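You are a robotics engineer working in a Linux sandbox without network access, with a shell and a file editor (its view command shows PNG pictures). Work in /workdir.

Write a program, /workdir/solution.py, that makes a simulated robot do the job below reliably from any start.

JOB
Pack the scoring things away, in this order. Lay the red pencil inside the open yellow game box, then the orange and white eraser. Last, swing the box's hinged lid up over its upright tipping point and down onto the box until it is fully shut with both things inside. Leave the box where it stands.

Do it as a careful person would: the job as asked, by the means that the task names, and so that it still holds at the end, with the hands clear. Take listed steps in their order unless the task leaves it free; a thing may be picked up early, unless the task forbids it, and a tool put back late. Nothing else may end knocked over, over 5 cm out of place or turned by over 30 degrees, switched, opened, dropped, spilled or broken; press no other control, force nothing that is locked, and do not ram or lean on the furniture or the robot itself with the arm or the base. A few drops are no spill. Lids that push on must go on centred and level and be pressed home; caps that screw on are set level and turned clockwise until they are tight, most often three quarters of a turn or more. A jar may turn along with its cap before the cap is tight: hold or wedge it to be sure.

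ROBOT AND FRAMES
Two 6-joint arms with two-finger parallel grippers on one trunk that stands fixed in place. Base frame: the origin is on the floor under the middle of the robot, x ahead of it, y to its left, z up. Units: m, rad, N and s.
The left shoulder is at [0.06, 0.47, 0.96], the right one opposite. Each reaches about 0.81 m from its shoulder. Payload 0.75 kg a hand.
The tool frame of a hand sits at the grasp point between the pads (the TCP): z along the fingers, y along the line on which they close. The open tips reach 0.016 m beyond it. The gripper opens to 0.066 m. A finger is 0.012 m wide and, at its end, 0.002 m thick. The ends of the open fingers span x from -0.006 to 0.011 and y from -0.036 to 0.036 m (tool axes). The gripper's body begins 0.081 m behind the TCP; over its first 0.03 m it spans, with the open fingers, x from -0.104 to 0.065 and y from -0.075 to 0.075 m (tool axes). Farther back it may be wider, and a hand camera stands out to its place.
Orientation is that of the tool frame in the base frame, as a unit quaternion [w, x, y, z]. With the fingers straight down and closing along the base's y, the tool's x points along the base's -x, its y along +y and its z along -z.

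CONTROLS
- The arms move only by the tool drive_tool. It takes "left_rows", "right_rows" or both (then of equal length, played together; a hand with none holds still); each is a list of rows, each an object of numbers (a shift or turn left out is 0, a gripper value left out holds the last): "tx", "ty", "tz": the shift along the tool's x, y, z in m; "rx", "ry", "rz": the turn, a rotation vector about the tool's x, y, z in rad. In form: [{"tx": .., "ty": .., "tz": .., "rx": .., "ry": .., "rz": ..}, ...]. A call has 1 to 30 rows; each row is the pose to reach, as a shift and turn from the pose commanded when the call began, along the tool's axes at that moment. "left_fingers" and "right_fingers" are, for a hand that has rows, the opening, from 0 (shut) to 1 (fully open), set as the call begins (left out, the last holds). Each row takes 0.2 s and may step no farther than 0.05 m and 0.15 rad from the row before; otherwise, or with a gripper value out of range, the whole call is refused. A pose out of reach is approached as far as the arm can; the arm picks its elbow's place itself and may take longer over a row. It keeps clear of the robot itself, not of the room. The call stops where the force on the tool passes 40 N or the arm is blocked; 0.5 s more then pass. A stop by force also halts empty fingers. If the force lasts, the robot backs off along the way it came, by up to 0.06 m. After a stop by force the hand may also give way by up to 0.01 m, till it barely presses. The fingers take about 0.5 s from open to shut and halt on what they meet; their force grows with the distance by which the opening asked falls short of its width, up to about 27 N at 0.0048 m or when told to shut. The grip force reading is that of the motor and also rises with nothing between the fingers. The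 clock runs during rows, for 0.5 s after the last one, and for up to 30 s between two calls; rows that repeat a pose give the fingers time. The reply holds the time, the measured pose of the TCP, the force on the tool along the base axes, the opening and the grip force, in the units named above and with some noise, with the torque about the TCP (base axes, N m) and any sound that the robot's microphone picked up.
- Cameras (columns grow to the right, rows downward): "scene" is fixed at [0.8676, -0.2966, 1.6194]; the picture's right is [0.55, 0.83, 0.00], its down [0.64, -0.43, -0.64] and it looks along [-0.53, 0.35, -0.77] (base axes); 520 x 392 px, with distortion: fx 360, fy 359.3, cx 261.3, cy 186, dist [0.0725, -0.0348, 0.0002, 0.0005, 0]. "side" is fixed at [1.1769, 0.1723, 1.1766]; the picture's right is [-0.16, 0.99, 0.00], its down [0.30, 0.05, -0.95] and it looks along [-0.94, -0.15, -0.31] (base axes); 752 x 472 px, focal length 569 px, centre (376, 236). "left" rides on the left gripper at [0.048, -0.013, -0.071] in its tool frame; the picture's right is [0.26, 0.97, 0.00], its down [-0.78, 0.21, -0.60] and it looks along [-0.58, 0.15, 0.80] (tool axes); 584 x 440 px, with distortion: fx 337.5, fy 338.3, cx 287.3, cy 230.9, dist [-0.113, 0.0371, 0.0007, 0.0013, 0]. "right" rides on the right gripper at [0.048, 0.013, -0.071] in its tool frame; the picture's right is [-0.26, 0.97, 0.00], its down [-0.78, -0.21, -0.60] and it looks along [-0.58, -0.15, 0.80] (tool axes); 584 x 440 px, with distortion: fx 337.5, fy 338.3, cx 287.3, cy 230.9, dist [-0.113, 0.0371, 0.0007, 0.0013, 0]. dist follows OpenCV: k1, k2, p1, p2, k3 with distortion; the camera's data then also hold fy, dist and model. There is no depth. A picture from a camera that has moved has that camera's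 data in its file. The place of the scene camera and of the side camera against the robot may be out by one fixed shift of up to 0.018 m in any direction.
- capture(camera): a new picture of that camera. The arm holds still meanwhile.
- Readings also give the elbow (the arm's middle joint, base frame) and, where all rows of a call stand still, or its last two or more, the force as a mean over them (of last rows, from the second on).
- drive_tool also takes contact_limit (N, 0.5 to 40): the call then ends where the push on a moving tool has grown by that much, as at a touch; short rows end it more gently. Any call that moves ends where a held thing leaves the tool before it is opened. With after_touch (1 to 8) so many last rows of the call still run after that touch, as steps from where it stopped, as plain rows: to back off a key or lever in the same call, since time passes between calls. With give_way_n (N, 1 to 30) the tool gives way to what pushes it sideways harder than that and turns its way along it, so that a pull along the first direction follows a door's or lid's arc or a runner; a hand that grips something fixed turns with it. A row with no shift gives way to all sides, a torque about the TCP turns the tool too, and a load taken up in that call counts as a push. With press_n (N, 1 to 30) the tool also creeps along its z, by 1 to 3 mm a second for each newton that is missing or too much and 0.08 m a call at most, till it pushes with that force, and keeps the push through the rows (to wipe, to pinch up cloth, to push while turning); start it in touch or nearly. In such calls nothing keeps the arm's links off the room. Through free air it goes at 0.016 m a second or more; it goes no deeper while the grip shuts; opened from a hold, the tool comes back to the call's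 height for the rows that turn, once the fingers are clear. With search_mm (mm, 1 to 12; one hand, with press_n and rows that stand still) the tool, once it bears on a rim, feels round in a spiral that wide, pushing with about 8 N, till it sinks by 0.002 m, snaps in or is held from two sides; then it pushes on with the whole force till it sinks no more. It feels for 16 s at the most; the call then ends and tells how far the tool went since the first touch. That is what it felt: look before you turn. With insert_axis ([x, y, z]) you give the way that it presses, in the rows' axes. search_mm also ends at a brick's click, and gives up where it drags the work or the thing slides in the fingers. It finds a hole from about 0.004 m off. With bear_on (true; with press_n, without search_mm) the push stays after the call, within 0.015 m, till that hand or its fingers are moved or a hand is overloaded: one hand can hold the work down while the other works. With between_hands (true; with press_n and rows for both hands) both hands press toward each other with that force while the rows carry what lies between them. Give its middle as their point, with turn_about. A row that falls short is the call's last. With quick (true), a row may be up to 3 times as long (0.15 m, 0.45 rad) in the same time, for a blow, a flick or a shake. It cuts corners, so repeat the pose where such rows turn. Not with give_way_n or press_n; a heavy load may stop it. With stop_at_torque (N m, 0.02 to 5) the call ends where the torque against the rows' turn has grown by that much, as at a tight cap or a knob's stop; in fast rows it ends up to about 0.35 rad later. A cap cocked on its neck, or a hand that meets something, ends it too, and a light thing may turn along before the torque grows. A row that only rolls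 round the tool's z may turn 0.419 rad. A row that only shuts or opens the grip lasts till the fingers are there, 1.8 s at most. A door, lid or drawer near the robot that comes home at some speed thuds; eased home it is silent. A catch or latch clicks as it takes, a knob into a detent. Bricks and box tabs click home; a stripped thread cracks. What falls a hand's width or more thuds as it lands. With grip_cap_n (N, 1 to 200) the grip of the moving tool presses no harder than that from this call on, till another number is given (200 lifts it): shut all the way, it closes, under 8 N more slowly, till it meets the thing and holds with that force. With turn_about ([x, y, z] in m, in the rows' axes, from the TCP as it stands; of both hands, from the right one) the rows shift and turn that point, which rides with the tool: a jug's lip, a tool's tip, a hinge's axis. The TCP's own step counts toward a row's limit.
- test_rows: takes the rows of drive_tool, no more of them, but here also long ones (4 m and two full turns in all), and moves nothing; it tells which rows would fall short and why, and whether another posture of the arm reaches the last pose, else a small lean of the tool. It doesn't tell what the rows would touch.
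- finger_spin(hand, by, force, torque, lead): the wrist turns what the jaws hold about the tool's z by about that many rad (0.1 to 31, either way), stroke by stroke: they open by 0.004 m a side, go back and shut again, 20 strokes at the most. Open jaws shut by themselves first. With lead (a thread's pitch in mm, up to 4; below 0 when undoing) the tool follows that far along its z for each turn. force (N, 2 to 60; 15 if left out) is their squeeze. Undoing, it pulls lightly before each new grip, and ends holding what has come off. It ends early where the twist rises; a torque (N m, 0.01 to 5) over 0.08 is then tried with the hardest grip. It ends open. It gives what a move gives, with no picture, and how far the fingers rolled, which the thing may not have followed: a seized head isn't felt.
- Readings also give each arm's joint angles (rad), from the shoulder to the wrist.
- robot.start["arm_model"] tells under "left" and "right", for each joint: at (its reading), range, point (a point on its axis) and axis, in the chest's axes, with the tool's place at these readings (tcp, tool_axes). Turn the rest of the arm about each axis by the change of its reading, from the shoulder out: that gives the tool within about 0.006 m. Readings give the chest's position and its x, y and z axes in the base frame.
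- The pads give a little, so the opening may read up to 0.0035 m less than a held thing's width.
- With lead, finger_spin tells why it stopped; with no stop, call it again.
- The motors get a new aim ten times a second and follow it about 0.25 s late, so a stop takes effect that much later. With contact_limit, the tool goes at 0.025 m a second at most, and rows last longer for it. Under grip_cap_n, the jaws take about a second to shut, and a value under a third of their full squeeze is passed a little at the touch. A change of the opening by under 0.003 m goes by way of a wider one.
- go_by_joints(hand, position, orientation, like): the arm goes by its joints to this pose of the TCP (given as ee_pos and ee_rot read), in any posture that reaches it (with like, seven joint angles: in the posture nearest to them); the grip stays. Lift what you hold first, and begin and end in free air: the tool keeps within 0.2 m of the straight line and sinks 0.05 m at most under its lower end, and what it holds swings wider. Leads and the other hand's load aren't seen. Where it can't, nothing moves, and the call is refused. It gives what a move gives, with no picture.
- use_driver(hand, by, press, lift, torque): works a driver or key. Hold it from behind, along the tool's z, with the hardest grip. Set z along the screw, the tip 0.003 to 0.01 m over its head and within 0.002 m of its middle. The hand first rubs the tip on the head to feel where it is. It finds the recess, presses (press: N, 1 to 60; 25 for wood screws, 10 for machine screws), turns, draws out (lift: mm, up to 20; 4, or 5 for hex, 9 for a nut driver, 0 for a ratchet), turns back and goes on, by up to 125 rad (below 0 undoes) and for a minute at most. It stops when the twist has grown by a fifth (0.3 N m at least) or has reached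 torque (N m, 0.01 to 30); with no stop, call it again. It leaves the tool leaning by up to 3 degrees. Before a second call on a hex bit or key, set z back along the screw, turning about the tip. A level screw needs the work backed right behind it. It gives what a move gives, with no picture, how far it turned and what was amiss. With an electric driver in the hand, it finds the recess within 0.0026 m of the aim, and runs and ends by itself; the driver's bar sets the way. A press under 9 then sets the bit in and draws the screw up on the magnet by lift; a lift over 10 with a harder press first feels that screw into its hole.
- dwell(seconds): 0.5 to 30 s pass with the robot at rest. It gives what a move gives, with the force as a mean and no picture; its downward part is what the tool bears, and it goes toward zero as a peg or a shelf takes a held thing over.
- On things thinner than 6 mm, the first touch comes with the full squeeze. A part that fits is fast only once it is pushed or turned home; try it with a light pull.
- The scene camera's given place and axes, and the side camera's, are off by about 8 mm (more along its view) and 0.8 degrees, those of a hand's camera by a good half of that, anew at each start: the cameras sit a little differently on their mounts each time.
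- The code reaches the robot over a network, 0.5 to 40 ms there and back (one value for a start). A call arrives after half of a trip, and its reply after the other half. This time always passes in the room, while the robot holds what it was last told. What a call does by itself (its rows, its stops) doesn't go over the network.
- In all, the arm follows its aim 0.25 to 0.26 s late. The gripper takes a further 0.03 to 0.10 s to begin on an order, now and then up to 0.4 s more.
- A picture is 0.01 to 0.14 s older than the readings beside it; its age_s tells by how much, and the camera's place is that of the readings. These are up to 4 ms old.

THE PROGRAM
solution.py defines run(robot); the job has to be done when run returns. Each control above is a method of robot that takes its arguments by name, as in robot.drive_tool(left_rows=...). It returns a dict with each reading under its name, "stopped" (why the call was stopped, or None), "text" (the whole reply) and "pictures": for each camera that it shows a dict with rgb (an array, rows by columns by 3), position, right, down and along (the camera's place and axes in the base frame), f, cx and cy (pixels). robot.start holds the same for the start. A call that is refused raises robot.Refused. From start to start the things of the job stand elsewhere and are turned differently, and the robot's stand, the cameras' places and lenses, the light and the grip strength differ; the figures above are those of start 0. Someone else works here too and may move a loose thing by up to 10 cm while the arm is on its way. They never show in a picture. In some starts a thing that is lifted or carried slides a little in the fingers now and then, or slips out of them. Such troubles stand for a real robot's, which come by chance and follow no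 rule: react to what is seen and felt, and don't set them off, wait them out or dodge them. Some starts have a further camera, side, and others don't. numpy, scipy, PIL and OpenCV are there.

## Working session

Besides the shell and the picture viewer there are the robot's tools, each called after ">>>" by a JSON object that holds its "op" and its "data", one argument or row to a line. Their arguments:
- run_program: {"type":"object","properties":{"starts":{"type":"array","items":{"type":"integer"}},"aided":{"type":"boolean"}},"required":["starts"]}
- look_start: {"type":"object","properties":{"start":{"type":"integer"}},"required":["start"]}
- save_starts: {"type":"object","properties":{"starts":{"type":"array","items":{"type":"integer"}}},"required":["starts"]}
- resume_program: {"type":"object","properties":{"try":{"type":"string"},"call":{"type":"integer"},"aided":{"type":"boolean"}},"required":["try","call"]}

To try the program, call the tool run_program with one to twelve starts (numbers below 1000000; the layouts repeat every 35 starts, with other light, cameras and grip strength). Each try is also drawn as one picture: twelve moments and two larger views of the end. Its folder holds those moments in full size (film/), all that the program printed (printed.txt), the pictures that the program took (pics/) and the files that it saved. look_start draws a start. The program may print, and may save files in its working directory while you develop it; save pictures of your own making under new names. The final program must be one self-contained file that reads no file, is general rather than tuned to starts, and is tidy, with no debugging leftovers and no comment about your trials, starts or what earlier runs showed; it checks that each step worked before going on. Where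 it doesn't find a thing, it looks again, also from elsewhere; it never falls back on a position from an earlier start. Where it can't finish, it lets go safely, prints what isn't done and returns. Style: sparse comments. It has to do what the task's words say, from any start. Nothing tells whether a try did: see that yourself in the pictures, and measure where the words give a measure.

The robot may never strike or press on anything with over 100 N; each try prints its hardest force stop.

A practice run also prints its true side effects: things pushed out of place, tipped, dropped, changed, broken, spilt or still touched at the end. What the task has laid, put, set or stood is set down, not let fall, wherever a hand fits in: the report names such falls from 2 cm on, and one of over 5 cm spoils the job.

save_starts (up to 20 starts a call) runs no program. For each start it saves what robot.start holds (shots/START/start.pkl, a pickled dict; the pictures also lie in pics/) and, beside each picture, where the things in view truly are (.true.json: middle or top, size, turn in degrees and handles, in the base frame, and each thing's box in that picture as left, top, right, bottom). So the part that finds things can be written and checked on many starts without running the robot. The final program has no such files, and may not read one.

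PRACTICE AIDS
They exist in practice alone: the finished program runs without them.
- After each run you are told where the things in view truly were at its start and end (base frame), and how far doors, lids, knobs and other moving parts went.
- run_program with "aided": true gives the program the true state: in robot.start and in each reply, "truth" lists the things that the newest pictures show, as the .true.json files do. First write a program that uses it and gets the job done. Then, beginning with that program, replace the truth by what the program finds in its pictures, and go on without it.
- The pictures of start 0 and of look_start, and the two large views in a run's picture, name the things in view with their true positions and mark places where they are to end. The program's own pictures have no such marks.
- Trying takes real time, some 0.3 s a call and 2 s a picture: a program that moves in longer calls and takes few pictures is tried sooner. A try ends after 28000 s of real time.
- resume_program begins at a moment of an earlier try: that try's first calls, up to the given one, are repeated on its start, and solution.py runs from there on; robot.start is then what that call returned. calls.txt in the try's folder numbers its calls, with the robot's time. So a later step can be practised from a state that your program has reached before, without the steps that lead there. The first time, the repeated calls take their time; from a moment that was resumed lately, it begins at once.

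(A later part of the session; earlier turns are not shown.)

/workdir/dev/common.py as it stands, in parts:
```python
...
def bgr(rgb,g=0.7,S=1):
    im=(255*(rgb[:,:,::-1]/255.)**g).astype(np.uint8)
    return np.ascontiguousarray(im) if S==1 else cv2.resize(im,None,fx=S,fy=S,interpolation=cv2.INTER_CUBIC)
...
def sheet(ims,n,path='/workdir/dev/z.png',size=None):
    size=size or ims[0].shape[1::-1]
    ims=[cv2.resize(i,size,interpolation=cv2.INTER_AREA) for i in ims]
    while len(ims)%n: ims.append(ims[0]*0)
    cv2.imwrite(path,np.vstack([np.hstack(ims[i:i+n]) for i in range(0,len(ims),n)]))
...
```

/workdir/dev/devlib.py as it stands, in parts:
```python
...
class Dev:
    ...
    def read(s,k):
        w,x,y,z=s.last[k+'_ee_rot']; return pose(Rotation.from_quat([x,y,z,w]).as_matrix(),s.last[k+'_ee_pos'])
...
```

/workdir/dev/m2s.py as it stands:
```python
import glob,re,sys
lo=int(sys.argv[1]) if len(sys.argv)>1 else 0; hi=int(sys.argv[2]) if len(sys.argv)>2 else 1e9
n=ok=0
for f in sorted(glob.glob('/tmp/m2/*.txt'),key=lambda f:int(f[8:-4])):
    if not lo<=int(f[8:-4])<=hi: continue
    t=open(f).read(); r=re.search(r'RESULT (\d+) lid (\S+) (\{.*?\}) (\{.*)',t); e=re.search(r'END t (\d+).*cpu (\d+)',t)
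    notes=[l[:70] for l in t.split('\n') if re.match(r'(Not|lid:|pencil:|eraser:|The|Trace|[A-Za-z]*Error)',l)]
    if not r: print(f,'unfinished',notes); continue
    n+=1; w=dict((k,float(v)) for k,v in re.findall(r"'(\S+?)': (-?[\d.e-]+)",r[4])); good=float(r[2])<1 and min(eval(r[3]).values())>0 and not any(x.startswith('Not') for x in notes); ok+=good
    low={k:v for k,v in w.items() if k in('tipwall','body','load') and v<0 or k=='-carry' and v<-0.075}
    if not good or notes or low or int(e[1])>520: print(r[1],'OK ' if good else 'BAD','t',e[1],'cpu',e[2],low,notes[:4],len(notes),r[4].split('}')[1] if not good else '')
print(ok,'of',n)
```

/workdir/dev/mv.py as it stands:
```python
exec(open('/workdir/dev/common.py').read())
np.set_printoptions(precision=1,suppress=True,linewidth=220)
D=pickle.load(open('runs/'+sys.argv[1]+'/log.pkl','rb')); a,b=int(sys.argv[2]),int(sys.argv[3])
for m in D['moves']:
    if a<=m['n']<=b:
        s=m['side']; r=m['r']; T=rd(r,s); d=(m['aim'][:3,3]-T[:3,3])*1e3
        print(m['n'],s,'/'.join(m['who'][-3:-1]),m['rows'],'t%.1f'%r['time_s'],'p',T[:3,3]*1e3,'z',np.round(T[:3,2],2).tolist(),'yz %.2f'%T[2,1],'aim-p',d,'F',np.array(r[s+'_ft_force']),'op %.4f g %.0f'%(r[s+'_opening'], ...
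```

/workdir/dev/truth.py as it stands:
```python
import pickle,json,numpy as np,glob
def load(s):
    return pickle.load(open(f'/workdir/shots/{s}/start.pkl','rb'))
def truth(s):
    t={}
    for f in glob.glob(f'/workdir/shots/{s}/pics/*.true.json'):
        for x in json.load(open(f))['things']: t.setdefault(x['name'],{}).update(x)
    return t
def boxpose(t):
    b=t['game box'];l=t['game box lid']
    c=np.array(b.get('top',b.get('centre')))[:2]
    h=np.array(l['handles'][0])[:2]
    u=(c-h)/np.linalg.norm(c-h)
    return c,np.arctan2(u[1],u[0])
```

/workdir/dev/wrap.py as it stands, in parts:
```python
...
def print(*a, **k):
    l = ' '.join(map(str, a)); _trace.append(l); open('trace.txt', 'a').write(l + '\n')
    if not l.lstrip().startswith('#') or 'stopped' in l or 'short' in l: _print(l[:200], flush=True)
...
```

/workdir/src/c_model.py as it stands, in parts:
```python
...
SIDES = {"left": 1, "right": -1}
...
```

>>> {"op": "run_program", "data": {
  "starts": [190,194,196,197,198,200,201,202,203,204,205,206]
}}

```text
start 190: the program ran to its end; ended at 247 s after 136 calls; force stops 0; side effects: none; picture: runs/019_start190/film.png
truly, at the start (base frame, m): pencil middle [0.344, -0.25, 0.744], turned 97.0 degrees; game box top [0.55, -0.046, 0.743], turned 30.0 degrees; eraser middle [0.406, 0.396, 0.746], turned 74.0 degrees; game box lid middle [0.415, 0.183, 0.85], turned to 150.0 degrees (shut 0.0, open 150.0)
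truly, at the end (base frame, m): pencil middle [0.568, -0.065, 0.748], turned -88.0 degrees; game box top [0.55, -0.051, 0.743], turned 31.0 degrees; eraser middle [0.497, 0.017, 0.75], turned 75.0 degrees; game box lid middle [0.553, -0.056, 0.777], turned to -0.0 degrees (shut 0.0, open 150.0); blue-backed golden carp card middle [0.405, -0.602, 0.746]; blue-backed golden pheasant card middle [0.407, -0.603, 0.745]; blue-backed green carp card middle [0.408, -0.598, 0.745]; blue-backed grey heron card middle [0.408, -0.594, 0.744]; yellow-backed silver whale card middle [0.403, -0.496, 0.746]; blue-backed green snail card middle [0.406, -0.592, 0.742]; blue-backed brown snail card middle [0.408, -0.606, 0.744]; blue-backed blue whale card middle [0.403, -0.593, 0.741]; blue-backed red beetle card middle [0.406, -0.607, 0.743]; blue-backed yellow fish card middle [0.404, -0.609, 0.742]; yellow-backed turtle card middle [0.396, -0.501, 0.741]; blue-backed squid card middle [0.401, -0.607, 0.741]
truly, parts that move: game box lid turns from 0 (shut) to 150 (open) degrees: 150 at the start, -0 to 150 on the way, -0 at the end; dial turns from 0 (shut) to 355 (open) degrees: 0 at the start, 0 to 0 on the way, 0 at the end
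side True used True
END t 246.6 calls 136 pics 21 cpu 36

start 194: the program ran to its end; ended at 227 s after 131 calls; force stops 0; side effects: none; picture: runs/019_start194/film.png
truly, at the start (base frame, m): pencil middle [0.383, -0.158, 0.744], turned -25.0 degrees; game box top [0.481, 0.096, 0.743], turned 102.0 degrees; eraser middle [0.474, 0.345, 0.746], turned -5.0 degrees; game box lid middle [0.221, 0.041, 0.85], turned to 150.0 degrees (shut 0.0, open 150.0); yellow-backed silver whale card middle [0.403, -0.496, 0.746]; yellow-backed red crane card middle [0.403, -0.498, 0.745]; yellow-backed golden moth card middle [0.401, -0.497, 0.744]; yellow-backed night moth card middle [0.4, -0.497, 0.743]; yellow-backed speckled hen card middle [0.402, -0.5, 0.744]; yellow-backed sand crab card middle [0.398, -0.499, 0.742]; yellow-backed turtle card middle [0.396, -0.501, 0.741]; yellow-backed purple crab card middle [0.394, -0.499, 0.74]; yellow-backed starfish card middle [0.407, -0.503, 0.742]; yellow-backed dark blue hen card middle [0.406, -0.504, 0.741]; blue-backed golden carp card middle [0.405, -0.602, 0.746]; blue-backed grey heron card middle [0.408, -0.594, 0.744]
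truly, at the end (base frame, m): pencil middle [0.486, 0.095, 0.748], turned -123.0 degrees; game box top [0.483, 0.093, 0.743], turned 102.0 degrees; eraser middle [0.405, 0.106, 0.75], turned 72.0 degrees; game box lid middle [0.488, 0.094, 0.777], turned to -0.0 degrees (shut 0.0, open 150.0); blue-backed golden carp card middle [0.405, -0.602, 0.746]; yellow-backed silver whale card middle [0.403, -0.496, 0.746]; blue-backed golden pheasant card middle [0.407, -0.603, 0.745]; blue-backed green carp card middle [0.408, -0.598, 0.745]; blue-backed grey heron card middle [0.408, -0.594, 0.744]; blue-backed green snail card middle [0.406, -0.592, 0.742]; blue-backed brown snail card middle [0.408, -0.606, 0.744]; yellow-backed starfish card middle [0.407, -0.503, 0.742]; blue-backed yellow fish card middle [0.404, -0.609, 0.742]
truly, parts that move: game box lid turns from 0 (shut) to 150 (open) degrees: 150 at the start, -0 to 150 on the way, -0 at the end; dial turns from 0 (shut) to 355 (open) degrees: 0 at the start, 0 to 0 on the way, 0 at the end
side True used False
END t 226.8 calls 131 pics 15 cpu 26

start 196: the program ran to its end; ended at 234 s after 137 calls; force stops 0; side effects: none; picture: runs/019_start196/film.png
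truly, at the start (base frame, m): pencil middle [0.362, -0.311, 0.744], turned 63.0 degrees; game box top [0.46, -0.042, 0.743], turned -129.0 degrees; eraser middle [0.582, 0.158, 0.746], turned -34.0 degrees; game box lid middle [0.667, -0.209, 0.85], turned to 150.0 degrees (shut 0.0, open 150.0)
truly, at the end (base frame, m): pencil middle [0.425, -0.065, 0.748], turned 140.0 degrees; game box top [0.456, -0.035, 0.743], turned -130.0 degrees; eraser middle [0.441, 0.008, 0.75], turned -41.0 degrees; game box lid middle [0.452, -0.031, 0.777], turned to -0.0 degrees (shut 0.0, open 150.0)
truly, parts that move: game box lid turns from 0 (shut) to 150 (open) degrees: 150 at the start, -0 to 150 on the way, -0 at the end; dial turns from 0 (shut) to 355 (open) degrees: 0 at the start, 0 to 0 on the way, 0 at the end
side True used True
END t 234.3 calls 137 pics 21 cpu 32

start 197: the program ran to its end; ended at 247 s after 139 calls; force stops 0; side effects: none; picture: runs/019_start197/film.png
truly, at the start (base frame, m): pencil middle [0.493, -0.251, 0.744], turned 167.0 degrees; game box top [0.495, 0.099, 0.743], turned 91.0 degrees; eraser middle [0.446, 0.294, 0.746], turned 47.0 degrees; game box lid middle [0.229, 0.094, 0.85], turned to 150.0 degrees (shut 0.0, open 150.0)
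truly, at the end (base frame, m): game box top [0.493, 0.088, 0.743], turned 90.0 degrees; game box lid middle [0.499, 0.088, 0.777], turned to -0.0 degrees (shut 0.0, open 150.0); blue-backed golden carp card middle [0.355, -0.552, 0.746]; blue-backed golden pheasant card middle [0.357, -0.553, 0.745]; blue-backed green carp card middle [0.358, -0.548, 0.745]; blue-backed brown snail card middle [0.358, -0.556, 0.744]; blue-backed grey heron card middle [0.358, -0.544, 0.744]; blue-backed green snail card middle [0.356, -0.542, 0.742]; blue-backed blue whale card middle [0.353, -0.543, 0.741]; yellow-backed silver whale card middle [0.353, -0.446, 0.746]; yellow-backed white egret card middle [0.354, -0.447, 0.745]; yellow-backed red crane card middle [0.353, -0.448, 0.745]; yellow-backed speckled hen card middle [0.352, -0.45, 0.744]; yellow-backed golden moth card middle [0.351, -0.447, 0.744]; yellow-backed starfish card middle [0.357, -0.453, 0.742]; yellow-backed night moth card middle [0.35, -0.447, 0.743]
truly, parts that move: game box lid turns from 0 (shut) to 150 (open) degrees: 150 at the start, -0 to 150 on the way, -0 at the end
side True used True
END t 247.0 calls 139 pics 21 cpu 35

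start 198: the program ran to its end; ended at 230 s after 140 calls; force stops 0; side effects: none; picture: runs/019_start198/film.png
truly, at the start (base frame, m): pencil middle [0.455, -0.224, 0.744], turned 133.0 degrees; game box top [0.475, 0.077, 0.743], turned 90.0 degrees; eraser middle [0.429, 0.304, 0.746], turned -97.0 degrees; game box lid middle [0.209, 0.078, 0.85], turned to 150.0 degrees (shut 0.0, open 150.0); yellow-backed silver whale card middle [0.353, -0.546, 0.746]; yellow-backed red crane card middle [0.353, -0.548, 0.745]; yellow-backed golden moth card middle [0.351, -0.547, 0.744]; yellow-backed night moth card middle [0.35, -0.547, 0.743]; yellow-backed speckled hen card middle [0.352, -0.55, 0.744]; yellow-backed sand crab card middle [0.348, -0.549, 0.742]; yellow-backed turtle card middle [0.346, -0.551, 0.741]; yellow-backed purple crab card middle [0.344, -0.549, 0.74]; yellow-backed starfish card middle [0.357, -0.553, 0.742]; yellow-backed dark blue hen card middle [0.356, -0.554, 0.741]; game box middle [0.475, 0.077, 0.758], turned 90.0 degrees
truly, at the end (base frame, m): game box top [0.477, 0.073, 0.743], turned 89.0 degrees; game box lid middle [0.483, 0.073, 0.777], turned to -0.0 degrees (shut 0.0, open 150.0); yellow-backed silver whale card middle [0.353, -0.546, 0.746]; yellow-backed starfish card middle [0.357, -0.553, 0.742]; yellow-backed turtle card middle [0.346, -0.551, 0.741]; blue-backed golden carp card middle [0.355, -0.652, 0.746]; blue-backed green carp card middle [0.358, -0.648, 0.745]; blue-backed grey heron card middle [0.358, -0.644, 0.744]; blue-backed golden pheasant card middle [0.357, -0.653, 0.745]; blue-backed green snail card middle [0.356, -0.642, 0.742]; blue-backed brown snail card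 middle [0.358, -0.656, 0.744]; blue-backed yellow fish card middle [0.354, -0.659, 0.742]
truly, parts that move: game box lid turns from 0 (shut) to 150 (open) degrees: 150 at the start, -0 to 150 on the way, -0 at the end
side True used True
eraser: the eraser is not under the hand
END t 229.6 calls 140 pics 23 cpu 36

start 200: the program ran to its end; ended at 230 s after 137 calls; force stops 0; side effects: none; picture: runs/019_start200/film.png
truly, at the start (base frame, m): pencil middle [0.509, -0.191, 0.744], turned -160.0 degrees; game box top [0.49, 0.112, 0.743], turned 91.0 degrees; eraser middle [0.521, 0.33, 0.746], turned -153.0 degrees; game box lid middle [0.224, 0.108, 0.85], turned to 150.0 degrees (shut 0.0, open 150.0); yellow-backed silver whale card middle [0.453, -0.546, 0.746]; yellow-backed golden moth card middle [0.451, -0.547, 0.744]; yellow-backed red crane card middle [0.453, -0.548, 0.745]; yellow-backed night moth card middle [0.45, -0.547, 0.743]; yellow-backed sand crab card middle [0.448, -0.549, 0.742]; yellow-backed speckled hen card middle [0.452, -0.55, 0.744]; yellow-backed turtle card middle [0.446, -0.551, 0.741]; yellow-backed purple crab card middle [0.444, -0.549, 0.74]
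truly, at the end (base frame, m): pencil middle [0.485, 0.086, 0.748], turned -179.0 degrees; game box top [0.491, 0.101, 0.743], turned 90.0 degrees; eraser middle [0.418, 0.15, 0.75], turned 180.0 degrees; game box lid middle [0.497, 0.101, 0.777], turned to -0.0 degrees (shut 0.0, open 150.0); yellow-backed silver whale card middle [0.453, -0.546, 0.746]; yellow-backed red crane card middle [0.453, -0.548, 0.745]; yellow-backed golden moth card middle [0.451, -0.547, 0.744]; yellow-backed speckled hen card middle [0.452, -0.55, 0.744]; yellow-backed sand crab card middle [0.448, -0.549, 0.742]; yellow-backed turtle card middle [0.446, -0.551, 0.741]; yellow-backed starfish card middle [0.457, -0.553, 0.742]; yellow-backed dark blue hen card middle [0.456, -0.554, 0.741]
truly, parts that move: game box lid turns from 0 (shut) to 150 (open) degrees: 150 at the start, -0 to 150 on the way, -0 at the end; dial turns from 0 (shut) to 355 (open) degrees: 0 at the start, 0 to 0 on the way, 0 at the end
side True used False
pencil: the pencil has moved
END t 230.0 calls 137 pics 17 cpu 27

start 201: the program ran to its end; ended at 249 s after 142 calls; force stops 0; side effects: none; picture: runs/019_start201/film.png
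truly, at the start (base frame, m): pencil middle [0.426, -0.289, 0.744], turned -134.0 degrees; game box top [0.455, -0.04, 0.743], turned 49.0 degrees; eraser middle [0.475, 0.201, 0.746], turned 73.0 degrees; game box lid middle [0.253, 0.133, 0.85], turned to 150.0 degrees (shut 0.0, open 150.0)
truly, at the end (base frame, m): pencil middle [0.435, -0.081, 0.748], turned -39.0 degrees; game box top [0.458, -0.037, 0.743], turned 50.0 degrees; eraser middle [0.432, 0.023, 0.75], turned 139.0 degrees; game box lid middle [0.463, -0.041, 0.777], turned to -0.0 degrees (shut 0.0, open 150.0); yellow-backed silver whale card middle [0.353, -0.547, 0.746]; yellow-backed starfish card middle [0.356, -0.553, 0.742]; blue-backed golden carp card middle [0.354, -0.652, 0.746]; blue-backed green carp card middle [0.357, -0.648, 0.745]; blue-backed grey heron card middle [0.357, -0.644, 0.744]; blue-backed golden pheasant card middle [0.357, -0.653, 0.745]; blue-backed green snail card middle [0.355, -0.642, 0.742]; blue-backed brown snail card middle [0.357, -0.656, 0.744]; blue-backed yellow fish card middle [0.353, -0.659, 0.742]
truly, parts that move: game box lid turns from 0 (shut) to 150 (open) degrees: 150 at the start, -0 to 150 on the way, -0 at the end
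side True used True
END t 248.8 calls 142 pics 21 cpu 34

start 202: the program ran to its end; ended at 220 s after 136 calls; force stops 0; side effects: none; picture: runs/019_start202/film.png
truly, at the start (base frame, m): pencil middle [0.311, -0.161, 0.744], turned 100.0 degrees; game box top [0.501, 0.108, 0.743], turned -180.0 degrees; eraser middle [0.489, 0.293, 0.746], turned 46.0 degrees; game box lid middle [0.503, -0.158, 0.85], turned to 150.0 degrees (shut 0.0, open 150.0)
truly, at the end (base frame, m): pencil middle [0.517, 0.13, 0.748], turned 110.0 degrees; game box top [0.505, 0.11, 0.743], turned -179.0 degrees; eraser middle [0.457, 0.072, 0.75], turned 91.0 degrees; game box lid middle [0.505, 0.116, 0.777], turned to -0.0 degrees (shut 0.0, open 150.0); blue-backed golden carp card middle [0.354, -0.552, 0.746]; blue-backed green carp card middle [0.357, -0.548, 0.745]; blue-backed grey heron card middle [0.357, -0.544, 0.744]; yellow-backed silver whale card middle [0.353, -0.447, 0.746]; yellow-backed starfish card middle [0.356, -0.453, 0.742]
truly, parts that move: game box lid turns from 0 (shut) to 150 (open) degrees: 150 at the start, -0 to 150 on the way, -0 at the end
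side True used False
END t 220.4 calls 136 pics 15 cpu 25

start 203: the program ran to its end; ended at 255 s after 137 calls; force stops 0; side effects: none; picture: runs/019_start203/film.png
truly, at the start (base frame, m): pencil middle [0.427, -0.239, 0.744], turned 159.0 degrees; game box top [0.473, 0.088, 0.743], turned 82.0 degrees; eraser middle [0.351, 0.263, 0.746], turned -36.0 degrees; game box lid middle [0.209, 0.123, 0.85], turned to 150.0 degrees (shut 0.0, open 150.0); yellow-backed silver whale card middle [0.403, -0.496, 0.746]; yellow-backed red crane card middle [0.403, -0.498, 0.745]; yellow-backed golden moth card middle [0.401, -0.497, 0.744]; yellow-backed night moth card middle [0.4, -0.497, 0.743]; yellow-backed speckled hen card middle [0.402, -0.5, 0.744]; yellow-backed sand crab card middle [0.398, -0.499, 0.742]; yellow-backed turtle card middle [0.396, -0.501, 0.741]; yellow-backed purple crab card middle [0.394, -0.499, 0.74]; yellow-backed starfish card middle [0.407, -0.503, 0.742]; yellow-backed dark blue hen card middle [0.406, -0.504, 0.741]; blue-backed golden carp card middle [0.405, -0.602, 0.746]; blue-backed grey heron card middle [0.408, -0.594, 0.744]
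truly, at the end (base frame, m): game box top [0.473, 0.079, 0.743], turned 82.0 degrees; game box lid middle [0.479, 0.079, 0.777], turned to -0.0 degrees (shut 0.0, open 150.0); blue-backed golden carp card middle [0.405, -0.602, 0.746]; blue-backed golden pheasant card middle [0.407, -0.603, 0.745]; blue-backed green carp card middle [0.408, -0.598, 0.745]; yellow-backed silver whale card middle [0.403, -0.496, 0.746]; blue-backed grey heron card middle [0.408, -0.594, 0.744]; blue-backed green snail card middle [0.406, -0.592, 0.742]; blue-backed brown snail card middle [0.408, -0.606, 0.744]; blue-backed blue whale card middle [0.403, -0.593, 0.741]; blue-backed yellow fish card middle [0.404, -0.609, 0.742]; yellow-backed starfish card middle [0.407, -0.503, 0.742]
truly, parts that move: game box lid turns from 0 (shut) to 150 (open) degrees: 150 at the start, -0 to 150 on the way, -0 at the end
side True used True
END t 254.6 calls 137 pics 21 cpu 35

start 204: the program ran to its end; ended at 271 s after 174 calls; force stops 0; side effects: eraser tipped; picture: runs/019_start204/film.png
truly, at the start (base frame, m): pencil middle [0.506, -0.201, 0.744], turned -81.0 degrees; game box top [0.47, 0.12, 0.743], turned 143.0 degrees; eraser middle [0.397, 0.33, 0.746], turned -25.0 degrees; game box lid middle [0.311, -0.093, 0.85], turned to 150.0 degrees (shut 0.0, open 150.0); yellow-backed silver whale card middle [0.403, -0.496, 0.746]; yellow-backed red crane card middle [0.403, -0.498, 0.745]; yellow-backed golden moth card middle [0.401, -0.497, 0.744]; yellow-backed night moth card middle [0.4, -0.497, 0.743]; yellow-backed speckled hen card middle [0.402, -0.5, 0.744]; yellow-backed sand crab card middle [0.398, -0.499, 0.742]; yellow-backed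 turtle card middle [0.396, -0.501, 0.741]; yellow-backed purple crab card middle [0.394, -0.499, 0.74]; yellow-backed starfish card middle [0.407, -0.503, 0.742]; yellow-backed dark blue hen card middle [0.406, -0.504, 0.741]; blue-backed golden carp card middle [0.405, -0.602, 0.746]; blue-backed grey heron card middle [0.408, -0.594, 0.744]
truly, at the end (base frame, m): game box top [0.472, 0.118, 0.743], turned 142.0 degrees; game box lid middle [0.475, 0.123, 0.777], turned to -0.0 degrees (shut 0.0, open 150.0); blue-backed golden carp card middle [0.405, -0.602, 0.746]; blue-backed golden pheasant card middle [0.407, -0.603, 0.745]; blue-backed green carp card middle [0.408, -0.598, 0.745]; blue-backed grey heron card middle [0.408, -0.594, 0.744]; yellow-backed silver whale card middle [0.403, -0.496, 0.746]; blue-backed brown snail card middle [0.408, -0.606, 0.744]; blue-backed green snail card middle [0.406, -0.592, 0.742]; blue-backed blue whale card middle [0.403, -0.593, 0.741]; blue-backed yellow fish card middle [0.404, -0.609, 0.742]; yellow-backed starfish card middle [0.407, -0.503, 0.742]
truly, parts that move: game box lid turns from 0 (shut) to 150 (open) degrees: 150 at the start, -0 to 150 on the way, -0 at the end
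side True used True
   #77 carry/take/follow/send stopped in row 10 (left hand): the held thing left the tool; the commanded pose is now the measured one
eraser: stopped in row 10 (left hand): the held thing left the tool; the commanded pose is now the measured one
the eraser slipped out
END t 271.1 calls 174 pics 23 cpu 38

start 205: the program ran to its end; ended at 254 s after 137 calls; force stops 0; side effects: none; picture: runs/019_start205/film.png
truly, at the start (base frame, m): pencil middle [0.326, -0.286, 0.744], turned -85.0 degrees; game box top [0.48, 0.074, 0.743], turned 118.0 degrees; eraser middle [0.388, 0.284, 0.746], turned -4.0 degrees; game box lid middle [0.246, -0.052, 0.85], turned to 150.0 degrees (shut 0.0, open 150.0)
truly, at the end (base frame, m): pencil middle [0.496, 0.026, 0.748], turned -151.0 degrees; game box top [0.476, 0.065, 0.743], turned 120.0 degrees; eraser middle [0.431, 0.071, 0.75], turned -150.0 degrees; game box lid middle [0.481, 0.068, 0.777], turned to -0.0 degrees (shut 0.0, open 150.0); yellow-backed silver whale card middle [0.303, -0.597, 0.746]
truly, parts that move: game box lid turns from 0 (shut) to 150 (open) degrees: 150 at the start, -0 to 150 on the way, -0 at the end; dial turns from 0 (shut) to 355 (open) degrees: 0 at the start, 0 to 0 on the way, 0 at the end
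side True used False
eraser: the eraser is not under the hand
END t 253.9 calls 137 pics 19 cpu 31

start 206: the program ran to its end; ended at 349 s after 174 calls; force stops 0; side effects: none; picture: runs/019_start206/film.png
truly, at the start (base frame, m): pencil middle [0.389, -0.325, 0.744], turned -51.0 degrees; game box top [0.394, -0.084, 0.743], turned 13.0 degrees; eraser middle [0.458, 0.274, 0.746], turned -26.0 degrees; game box lid middle [0.332, 0.175, 0.85], turned to 150.0 degrees (shut 0.0, open 150.0); game box middle [0.394, -0.084, 0.758], turned 13.0 degrees
truly, at the end (base frame, m): game box top [0.402, -0.09, 0.743], turned 14.0 degrees; eraser middle [0.42, -0.106, 0.75], turned 134.0 degrees; game box lid middle [0.403, -0.096, 0.777], turned to -0.0 degrees (shut 0.0, open 150.0); yellow-backed silver whale card middle [0.353, -0.546, 0.746]; yellow-backed starfish card middle [0.357, -0.553, 0.742]; blue-backed golden carp card middle [0.355, -0.652, 0.746]; blue-backed green carp card middle [0.358, -0.648, 0.745]; blue-backed grey heron card middle [0.358, -0.644, 0.744]; blue-backed golden pheasant card middle [0.357, -0.653, 0.745]; blue-backed green snail card middle [0.356, -0.642, 0.742]; blue-backed brown snail card middle [0.358, -0.656, 0.744]; blue-backed yellow fish card middle [0.354, -0.659, 0.742]
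truly, parts that move: game box lid turns from 0 (shut) to 150 (open) degrees: 150 at the start, -0 to 150 on the way, -0 at the end
side True used True
eraser: the eraser is not under the hand
eraser: there is too little room for the eraser
eraser: the fingers missed the eraser
eraser: there is too little room for the eraser
END t 349.0 calls 174 pics 29 cpu 54
```

```bash
cd /workdir; sed -n '/locate \[eraser/,/best_swing/p' runs/019_start204/trace.txt | grep -v route| cut -c1-190; python3 dev/mv.py 019_start204 72 82; python3 - <<'EOF'
exec(open('/workdir/dev/common.py').read())
D=pickle.load(open('runs/019_start204/log.pkl','rb'))
print([(i,e['cam'],e['tag'].split('/')[-3:]) for i,e in enumerate(D['log'])][10:20])
ims=[bgr(cv2.imread('runs/019_start204/c%03d.png'%i)[:,:,::-1]) for i in range(11,20) if D['log'][i]['cam'] in SIDES]
sheet(ims,3,'/tmp/a.png',(520,392))
EOF
```

```text
#60 t93 locate [eraser] -> (0.394 0.339 0.740 154) 
#60 t93 choose [eraser, (0.394 0.339 0.740 154), 0] -> [1.2126, left, grasp(c1.21 pitch -0 open 0.050 place(c0.92 (0.406 0.109 0.744 -127)))] 
#63 t98 observe [left] -> fit(24 0.64 n70)  box 0.387 0.010 52.6 lid 150.3 c012 g[[0.69, 0.4]]
#63 t98 sightings [left, eraser, [0.394, 0.339, 0.74], [0.1700, 0.1700]] -> [(0.394 0.339 0.740 -28) s0.92 v1.00] 
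#74 t110 touch_down [0.7400] -> 0.7413 
#74 t110 settle [left, 0.7400] -> 0.0013 
#76 t114 pick [left, eraser, (0.394 0.339 0.740 154), grasp(c1.21 pitch -0 open 0.050 place(c0.92 (0.406 0.109 0.744 -127)))] -> None 
#76 t114 place [eraser, (0.002 0.000 0.016 -180), [-0.371, 0.375, 2.048, -0.008, 0.714, 0.119]] -> place(c0.94 (0.406 0.108 0.744 -127)) 
   #77 carry/take/follow/send stopped in row 10 (left hand): the held thing left the tool; the commanded pose is now the measured one
eraser: stopped in row 10 (left hand): the held thing left the tool; the commanded pose is now the measured one
the eraser slipped out
#80 t124 observe [left] -> fit(108 0.79 n223)  box 0.387 0.010 52.6 lid 150.3 c013 g[[0.69, 0.4]]
#80 t124 believed [eraser, left] -> [(0.373 0.315 0.740 138) s0.91 v1.00] 
#80 t124 locate [eraser] -> (0.373 0.315 0.740 138) 
#80 t124 choose [eraser, (0.373 0.315 0.740 138), 0] -> [1.2119, left, grasp(c1.21 pitch -0 open 0.050 place(c0.91 (0.406 0.109 0.744 -127)))] 
#84 t134 observe [left] -> fit(28 0.55 n119)  box 0.387 0.009 52.6 lid 150.3 c014 g[[0.69, 0.4]]
#84 t134 sightings [left, eraser, [0.373, 0.315, 0.74], [0.1700, 0.1700]] -> [(0.374 0.312 0.740 -46) s0.92 v1.00] 
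#99 t150 touch_down [0.7400] -> 0.7402 
#99 t150 settle [left, 0.7400] -> 0.0002 
#101 t153 pick [left, eraser, (0.373 0.315 0.740 138), grasp(c1.21 pitch -0 open 0.050 place(c0.91 (0.406 0.109 0.744 -127)))] -> None 
#101 t153 place [eraser, (0.002 0.000 0.016 180), [-0.466, 0.333, 2.09, 0.004, 0.686, 0.322]] -> place(c0.96 (0.407 0.108 0.744 -127)) 
#104 t159 observe [scene] -> fit(157 0.83 n301)  box 0.387 0.009 52.6 lid 150.3 c016 g[[0.69, 0.4]]
#104 t159 observe [side] -> fit(192 0.79 n399)  box 0.387 0.009 52.6 lid 150.3 c016 g[[0.69, 0.4]]
#104 t159 box_moved [] -> False 
#125 t180 touch_down [0.7440] -> 0.7430 
#127 t183 lay [place(c0.91 (0.406 0.109 0.744 -127))] -> True 
#130 t188 observe [left] -> fit(108 0.78 n230)  box 0.388 0.007 52.7 lid 150.3 c017 g[[0.69, 0.4]]
#130 t188 believed [eraser, left] -> [(0.412 0.108 0.744 54) s0.74 v1.00] 
#130 t188 locate [eraser] -> (0.412 0.108 0.744 54) 
#130 t188 best_swing [0] -> [left, swing(c0.92 e1 f-1 [[2.62, 0.49, -0.24, 0.2], [0.11, 0.63, 0.49, 0.24]])] 
72 left g/touch_down 2 t108.2 p [389.  336.5 756. ] z [-0.02, 0.02, -1.0] yz 0.01 aim-p [-0.   0.3 -1.2] F [-0.9  1.3 12.5] op 0.0503 g 0 
73 left touch_down/ease 2 t109.2 p [389.  336.5 755.9] z [-0.02, 0.02, -1.0] yz 0.01 aim-p [-0.   0.3 -3.1] F [-0.5 -0.1  4.5] op 0.0501 g 0 
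74 left touch_down/ease 2 t110.1 p [388.8 336.6 756. ] z [-0.02, 0.02, -1.0] yz 0.01 aim-p [0.2 0.2 1.7] F [ 2.7 -1.3 -0.3] op 0.0500 g 0 
75 left pick/fingers 4 t111.6 p [387.3 336.7 756. ] z [-0.03, 0.02, -1.0] yz 0.00 aim-p [1.7 0.1 3.9] F [ 7.  -3.8 -0.2] op 0.0214 g 24 
76 left pick/follow 7 t113.5 p [391.5 336.6 790.6] z [-0.02, 0.02, -1.0] yz 0.00 aim-p [ -2.5   0.2 -30.7] F [ -2.1   0.8 -10.9] op 0.0214 g 25 
77 left take/follow 22 t117.0 p [417.  262.8 809.2] z [-0.02, 0.03, -1.0] yz -0.01 aim-p [-18.2  72.2  -5.4] F [11.4 -7.  -1.3] op 0.0000 g 18 STOP
78 left take/follow 25 t122.8 p [ 423.6  258.9 1022.8] z [0.46, 0.03, -0.89] yz -0.07 aim-p [  -6.6    3.9 -213.6] F [ 4.9 -2.3 -5.3] op 0.0000 g 18 
79 left look/fingers 2 t124.1 p [ 423.   259.3 1024.7] z [0.46, 0.03, -0.89] yz -0.07 aim-p [ 2.7 -3.   3.2] F [ 9.  -7.1  1.7] op 0.0662 g 0 
81 left pick/fingers 1 t126.4 p [ 423.   259.3 1025.1] z [0.46, 0.03, -0.89] yz -0.07 aim-p [ 2.7 -3.   2.8] F [ 0.4  0.4 -5.9] op 0.0500 g 0 
82 left take/follow 30 t132.9 p [373.4 312.2 801.2] z [0.01, 0.02, -1.0] yz 0.02 aim-p [ 52.3 -55.9 226.7] F [ 0.6 -1.1  6. ] op 0.0500 g 0 
[(10, 'side', ['locate', 'survey', 'fixed_pictures']), (11, 'left', ['locate', 'look_at', 'look']), (12, 'left', ['pack', 'g', 'pick']), (13, 'left', ['locate', 'look_at', 'look']), (14, 'left', ['pack', 'g', 'pick']), (15, 'scene', ['box_moved', 'survey', 'fixed_pictures']), (16, 'side', ['box_moved', 'survey', 'fixed_pictures']), (17, 'left', ['locate', 'look_at', 'look']), (18, 'left', ['g', 'swing', 'look']), (19, 'left', ['shut', 'g', 'swing'])]
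```

View /tmp/a.png

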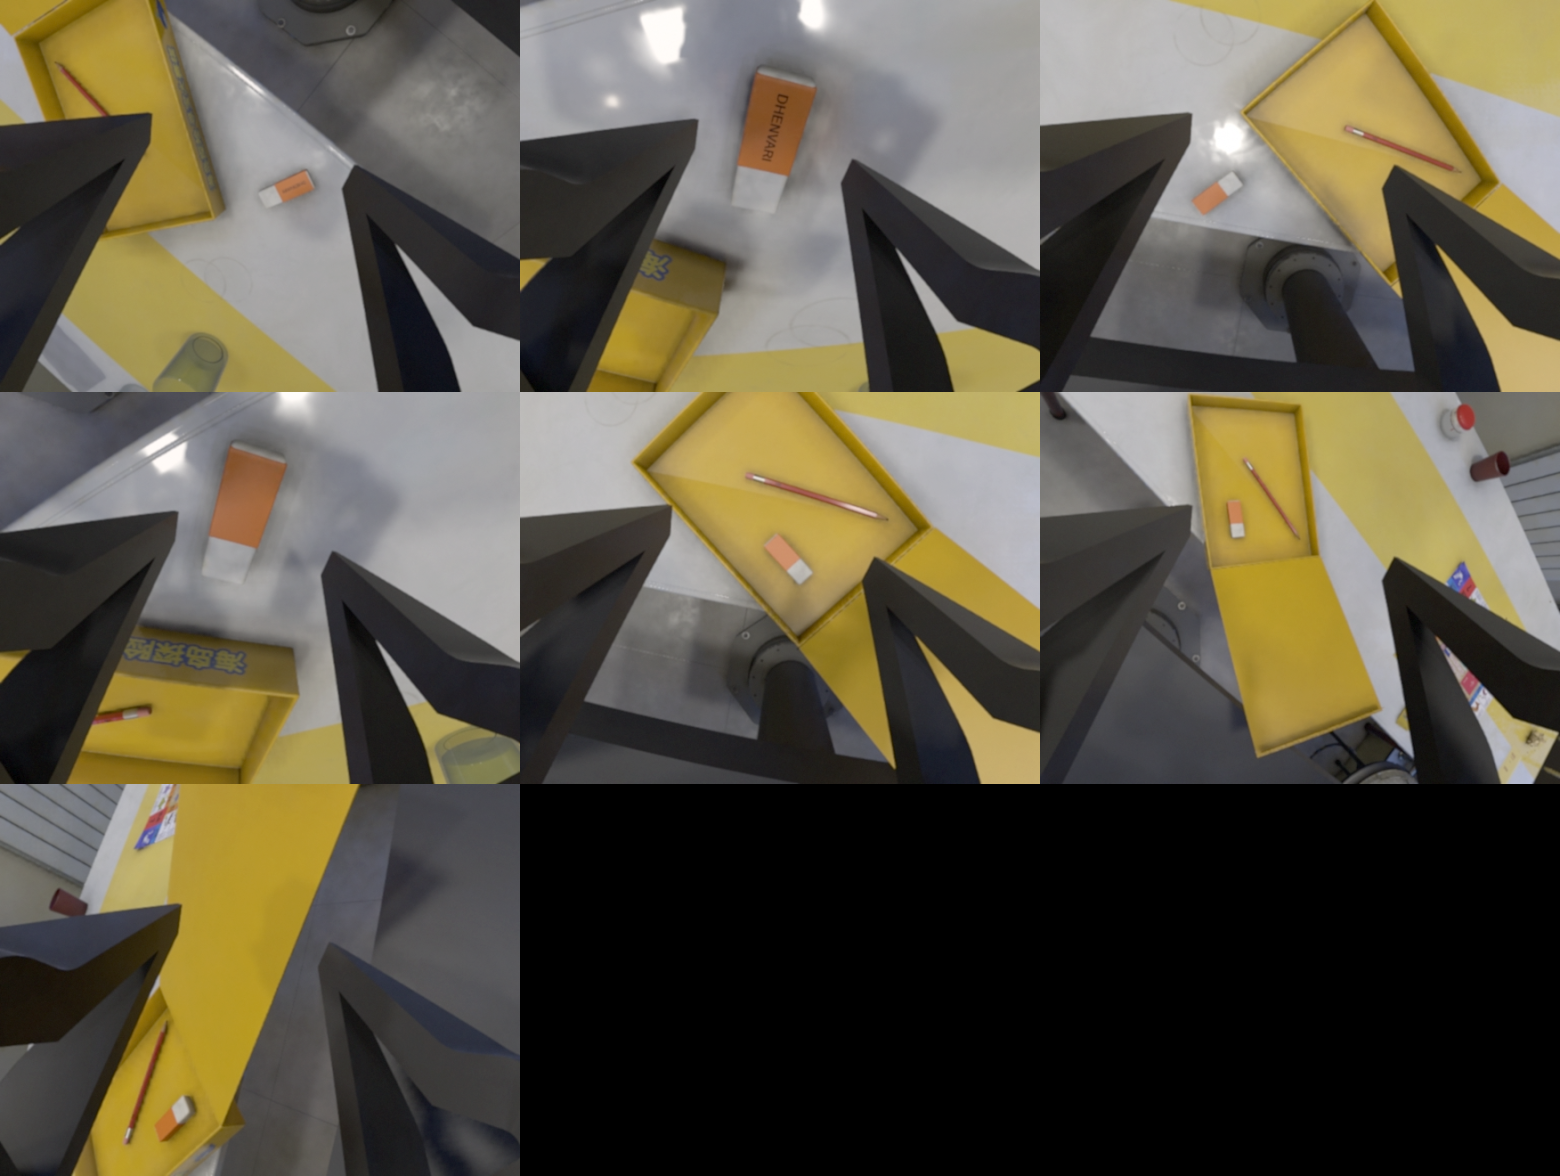

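```bash
cd /workdir; ls -d runs/* | wc -l; grep -H -E 'left the tool|slipped' runs/*/printed.txt | grep -v '^[^:]*: *#' | cut -c1-140; python3 dev/m2s.py; sed -n '/locate \[eraser/,/best_swing/p' runs/019_start206/trace.txt | grep -v route| cut -c1-190
```

```text
111
runs/013_start5/printed.txt:pencil: stopped in row 10 (right hand): the held thing left the tool; the commanded pose is now the measured one
runs/013_start5/printed.txt:the pencil slipped out
runs/013_start6/printed.txt:eraser: stopped in row 8 (right hand): the held thing left the tool; the commanded pose is now the measured one
runs/013_start6/printed.txt:the eraser slipped out
runs/016_start81/printed.txt:eraser: stopped in row 7 (left hand): the held thing left the tool; the commanded pose is now the measured one
runs/016_start81/printed.txt:the eraser slipped out
runs/016_start81/printed.txt:eraser: stopped in row 7 (left hand): the held thing left the tool; the commanded pose is now the measured one
runs/016_start81/printed.txt:the eraser slipped out
runs/019_start204/printed.txt:eraser: stopped in row 10 (left hand): the held thing left the tool; the commanded pose is now the measured on
runs/019_start204/printed.txt:the eraser slipped out
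1001 BAD t 629 cpu 312 {} ['eraser: no hand can get at the eraser', 'eraser: the fingers missed the eraser', 'eraser: the fingers missed the eraser', 'eraser: the fingers missed the eraser'] 12  box 0.486 -0.146 -94 
1003 OK  t 312 cpu 61 {} ['pencil: the right arm fell short'] 1 
1004 OK  t 180 cpu 36 {'tipwall': -0.0007, 'body': -0.013} [] 0 
1007 OK  t 184 cpu 36 {'tipwall': -0.0003, 'body': -0.0029} [] 0 
1010 OK  t 192 cpu 29 {'body': -0.0092} [] 0 
1013 OK  t 340 cpu 62 {'-carry': -0.0789} [] 0 
1014 OK  t 288 cpu 59 {'-carry': -0.1999} [] 0 
/tmp/m2/1018.txt unfinished []
/tmp/m2/1019.txt unfinished []
17 of 18
#55 t91 locate [eraser] -> (0.453 0.279 0.740 152) 
#55 t91 choose [eraser, (0.453 0.279 0.740 152), 0] -> [3.0634, left, grasp(c3.06 pitch 20 open 0.050 place(c1.30 (0.415 -0.081 0.744 103)))] 
#58 t99 observe [left] -> None  box 0.362 0.050 283.2 lid 150.3 c012 g[[0.62, 0.35]]
#58 t99 sightings [left, eraser, [0.452, 0.279, 0.74], [0.1700, 0.1700]] -> [] 
eraser: the eraser is not under the hand
#62 t107 observe [left] -> fit(97 0.74 n225)  box 0.364 0.050 283.1 lid 150.2 c013 g[[0.62, 0.35]]
#62 t107 believed [eraser, left] -> [(0.387 0.314 0.740 160) s0.92 v1.00] 
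#62 t107 locate [eraser] -> (0.387 0.314 0.740 160) 
#62 t107 choose [eraser, (0.387 0.314 0.740 160), 0] -> [4.9432, left, grasp(c4.94 pitch 20 open 0.057 place(c1.92 (0.411 -0.057 0.744 118)))] 
#66 t124 observe [left] -> None  box 0.364 0.050 283.1 lid 150.2 c014 g[[0.63, 0.35]]
#66 t124 sightings [left, eraser, [0.386, 0.314, 0.74], [0.1700, 0.1700]] -> [(0.388 0.309 0.740 160) s0.99 v1.00] 
eraser: there is too little room for the eraser
#71 t140 observe [left] -> fit(122 0.78 n253)  box 0.364 0.050 283.1 lid 150.1 c015 g[[0.63, 0.35]]
#71 t140 believed [eraser, left] -> [(0.388 0.314 0.740 160) s0.96 v1.00] 
#71 t140 locate [eraser] -> (0.388 0.314 0.740 160) 
#71 t140 choose [eraser, (0.388 0.314 0.740 160), 0] -> [3.8907, left, grasp(c3.89 pitch -40 open 0.050 place(c1.67 (0.417 -0.082 0.744 -62)))] 
#75 t154 observe [left] -> None  box 0.364 0.050 283.1 lid 150.1 c016 g[[0.63, 0.35]]
#75 t154 sightings [left, eraser, [0.388, 0.314, 0.74], [0.1700, 0.1700]] -> [(0.393 0.304 0.740 162) s0.64 v1.00] 
#84 t165 touch_down [0.7400] -> 0.7450 
#84 t165 settle [left, 0.7400] -> 0.0050 
eraser: the fingers missed the eraser
#90 t179 observe [left] -> fit(154 0.81 n304)  box 0.365 0.050 283.0 lid 150.1 c017 g[[0.63, 0.35]]
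#90 t179 believed [eraser, left] -> [(0.402 0.292 0.740 172) s0.74 v1.00] 
#90 t179 locate [eraser] -> (0.402 0.292 0.740 172) 
#90 t179 choose [eraser, (0.402 0.292 0.740 172), 0] -> [4.1979, left, grasp(c4.20 pitch 30 open 0.050 place(c1.68 (0.429 -0.130 0.744 103)))] 
#93 t188 observe [left] -> None  box 0.365 0.050 283.0 lid 150.1 c018 g[[0.63, 0.35]]
#93 t188 sightings [left, eraser, [0.402, 0.292, 0.74], [0.1700, 0.1700]] -> [(0.402 0.289 0.740 -10) s0.98 v1.00] 
eraser: there is too little room for the eraser
#97 t196 observe [left] -> fit(111 0.70 n278)  box 0.365 0.050 283.0 lid 150.0 c019 g[[0.63, 0.35]]
#97 t196 believed [eraser, left] -> [(0.402 0.291 0.740 172) s0.76 v1.00] 
#97 t196 locate [eraser] -> (0.402 0.291 0.740 172) 
#97 t196 choose [eraser, (0.402 0.291 0.740 172), 0] -> [3.4921, left, grasp(c3.49 pitch 30 open 0.050 place(c1.81 (0.424 -0.106 0.744 133)))] 
#100 t205 observe [left] -> None  box 0.365 0.050 283.0 lid 150.0 c020 g[[0.63, 0.35]]
#100 t205 sightings [left, eraser, [0.402, 0.291, 0.74], [0.1700, 0.1700]] -> [(0.402 0.289 0.740 174) s0.96 v1.00] 
#113 t219 touch_down [0.7400] -> 0.7416 
#113 t219 settle [left, 0.7400] -> 0.0016 
#115 t222 pick [left, eraser, (0.402 0.291 0.740 172), grasp(c3.49 pitch 30 open 0.050 place(c1.81 (0.424 -0.106 0.744 133)))] -> None 
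#115 t222 place [eraser, (0.014 0.000 0.025 180), [-0.383, 0.849, 1.245, -0.145, 1.547, -0.241]] -> place(c1.80 (0.424 -0.106 0.744 133)) 
#119 t234 observe [scene] -> fit(151 0.82 n294)  box 0.366 0.050 283.0 lid 150.1 c022 g[[0.63, 0.35]]
#119 t234 observe [side] -> fit(208 0.81 n411)  box 0.366 0.050 283.0 lid 150.1 c022 g[[0.63, 0.35]]
#119 t234 box_moved [] -> False 
#131 t247 touch_down [0.7440] -> 0.7489 
#133 t251 lay [place(c1.81 (0.424 -0.106 0.744 133))] -> True 
#137 t266 observe [right] -> fit(134 0.85 n246)  box 0.365 0.050 282.9 lid 150.1 c023 g[[0.63, 0.35]]
#137 t266 believed [eraser, right] -> [(0.423 -0.113 0.744 132) s0.71 v1.00] 
#137 t266 locate [eraser] -> (0.423 -0.113 0.744 132) 
#137 t266 best_swing [0] -> [right, swing(c0.95 e-1 f-1 [[2.62, 0.49, -0.49, 0.2], [0.1, 0.77, 0.0, 0.24]])] 
```

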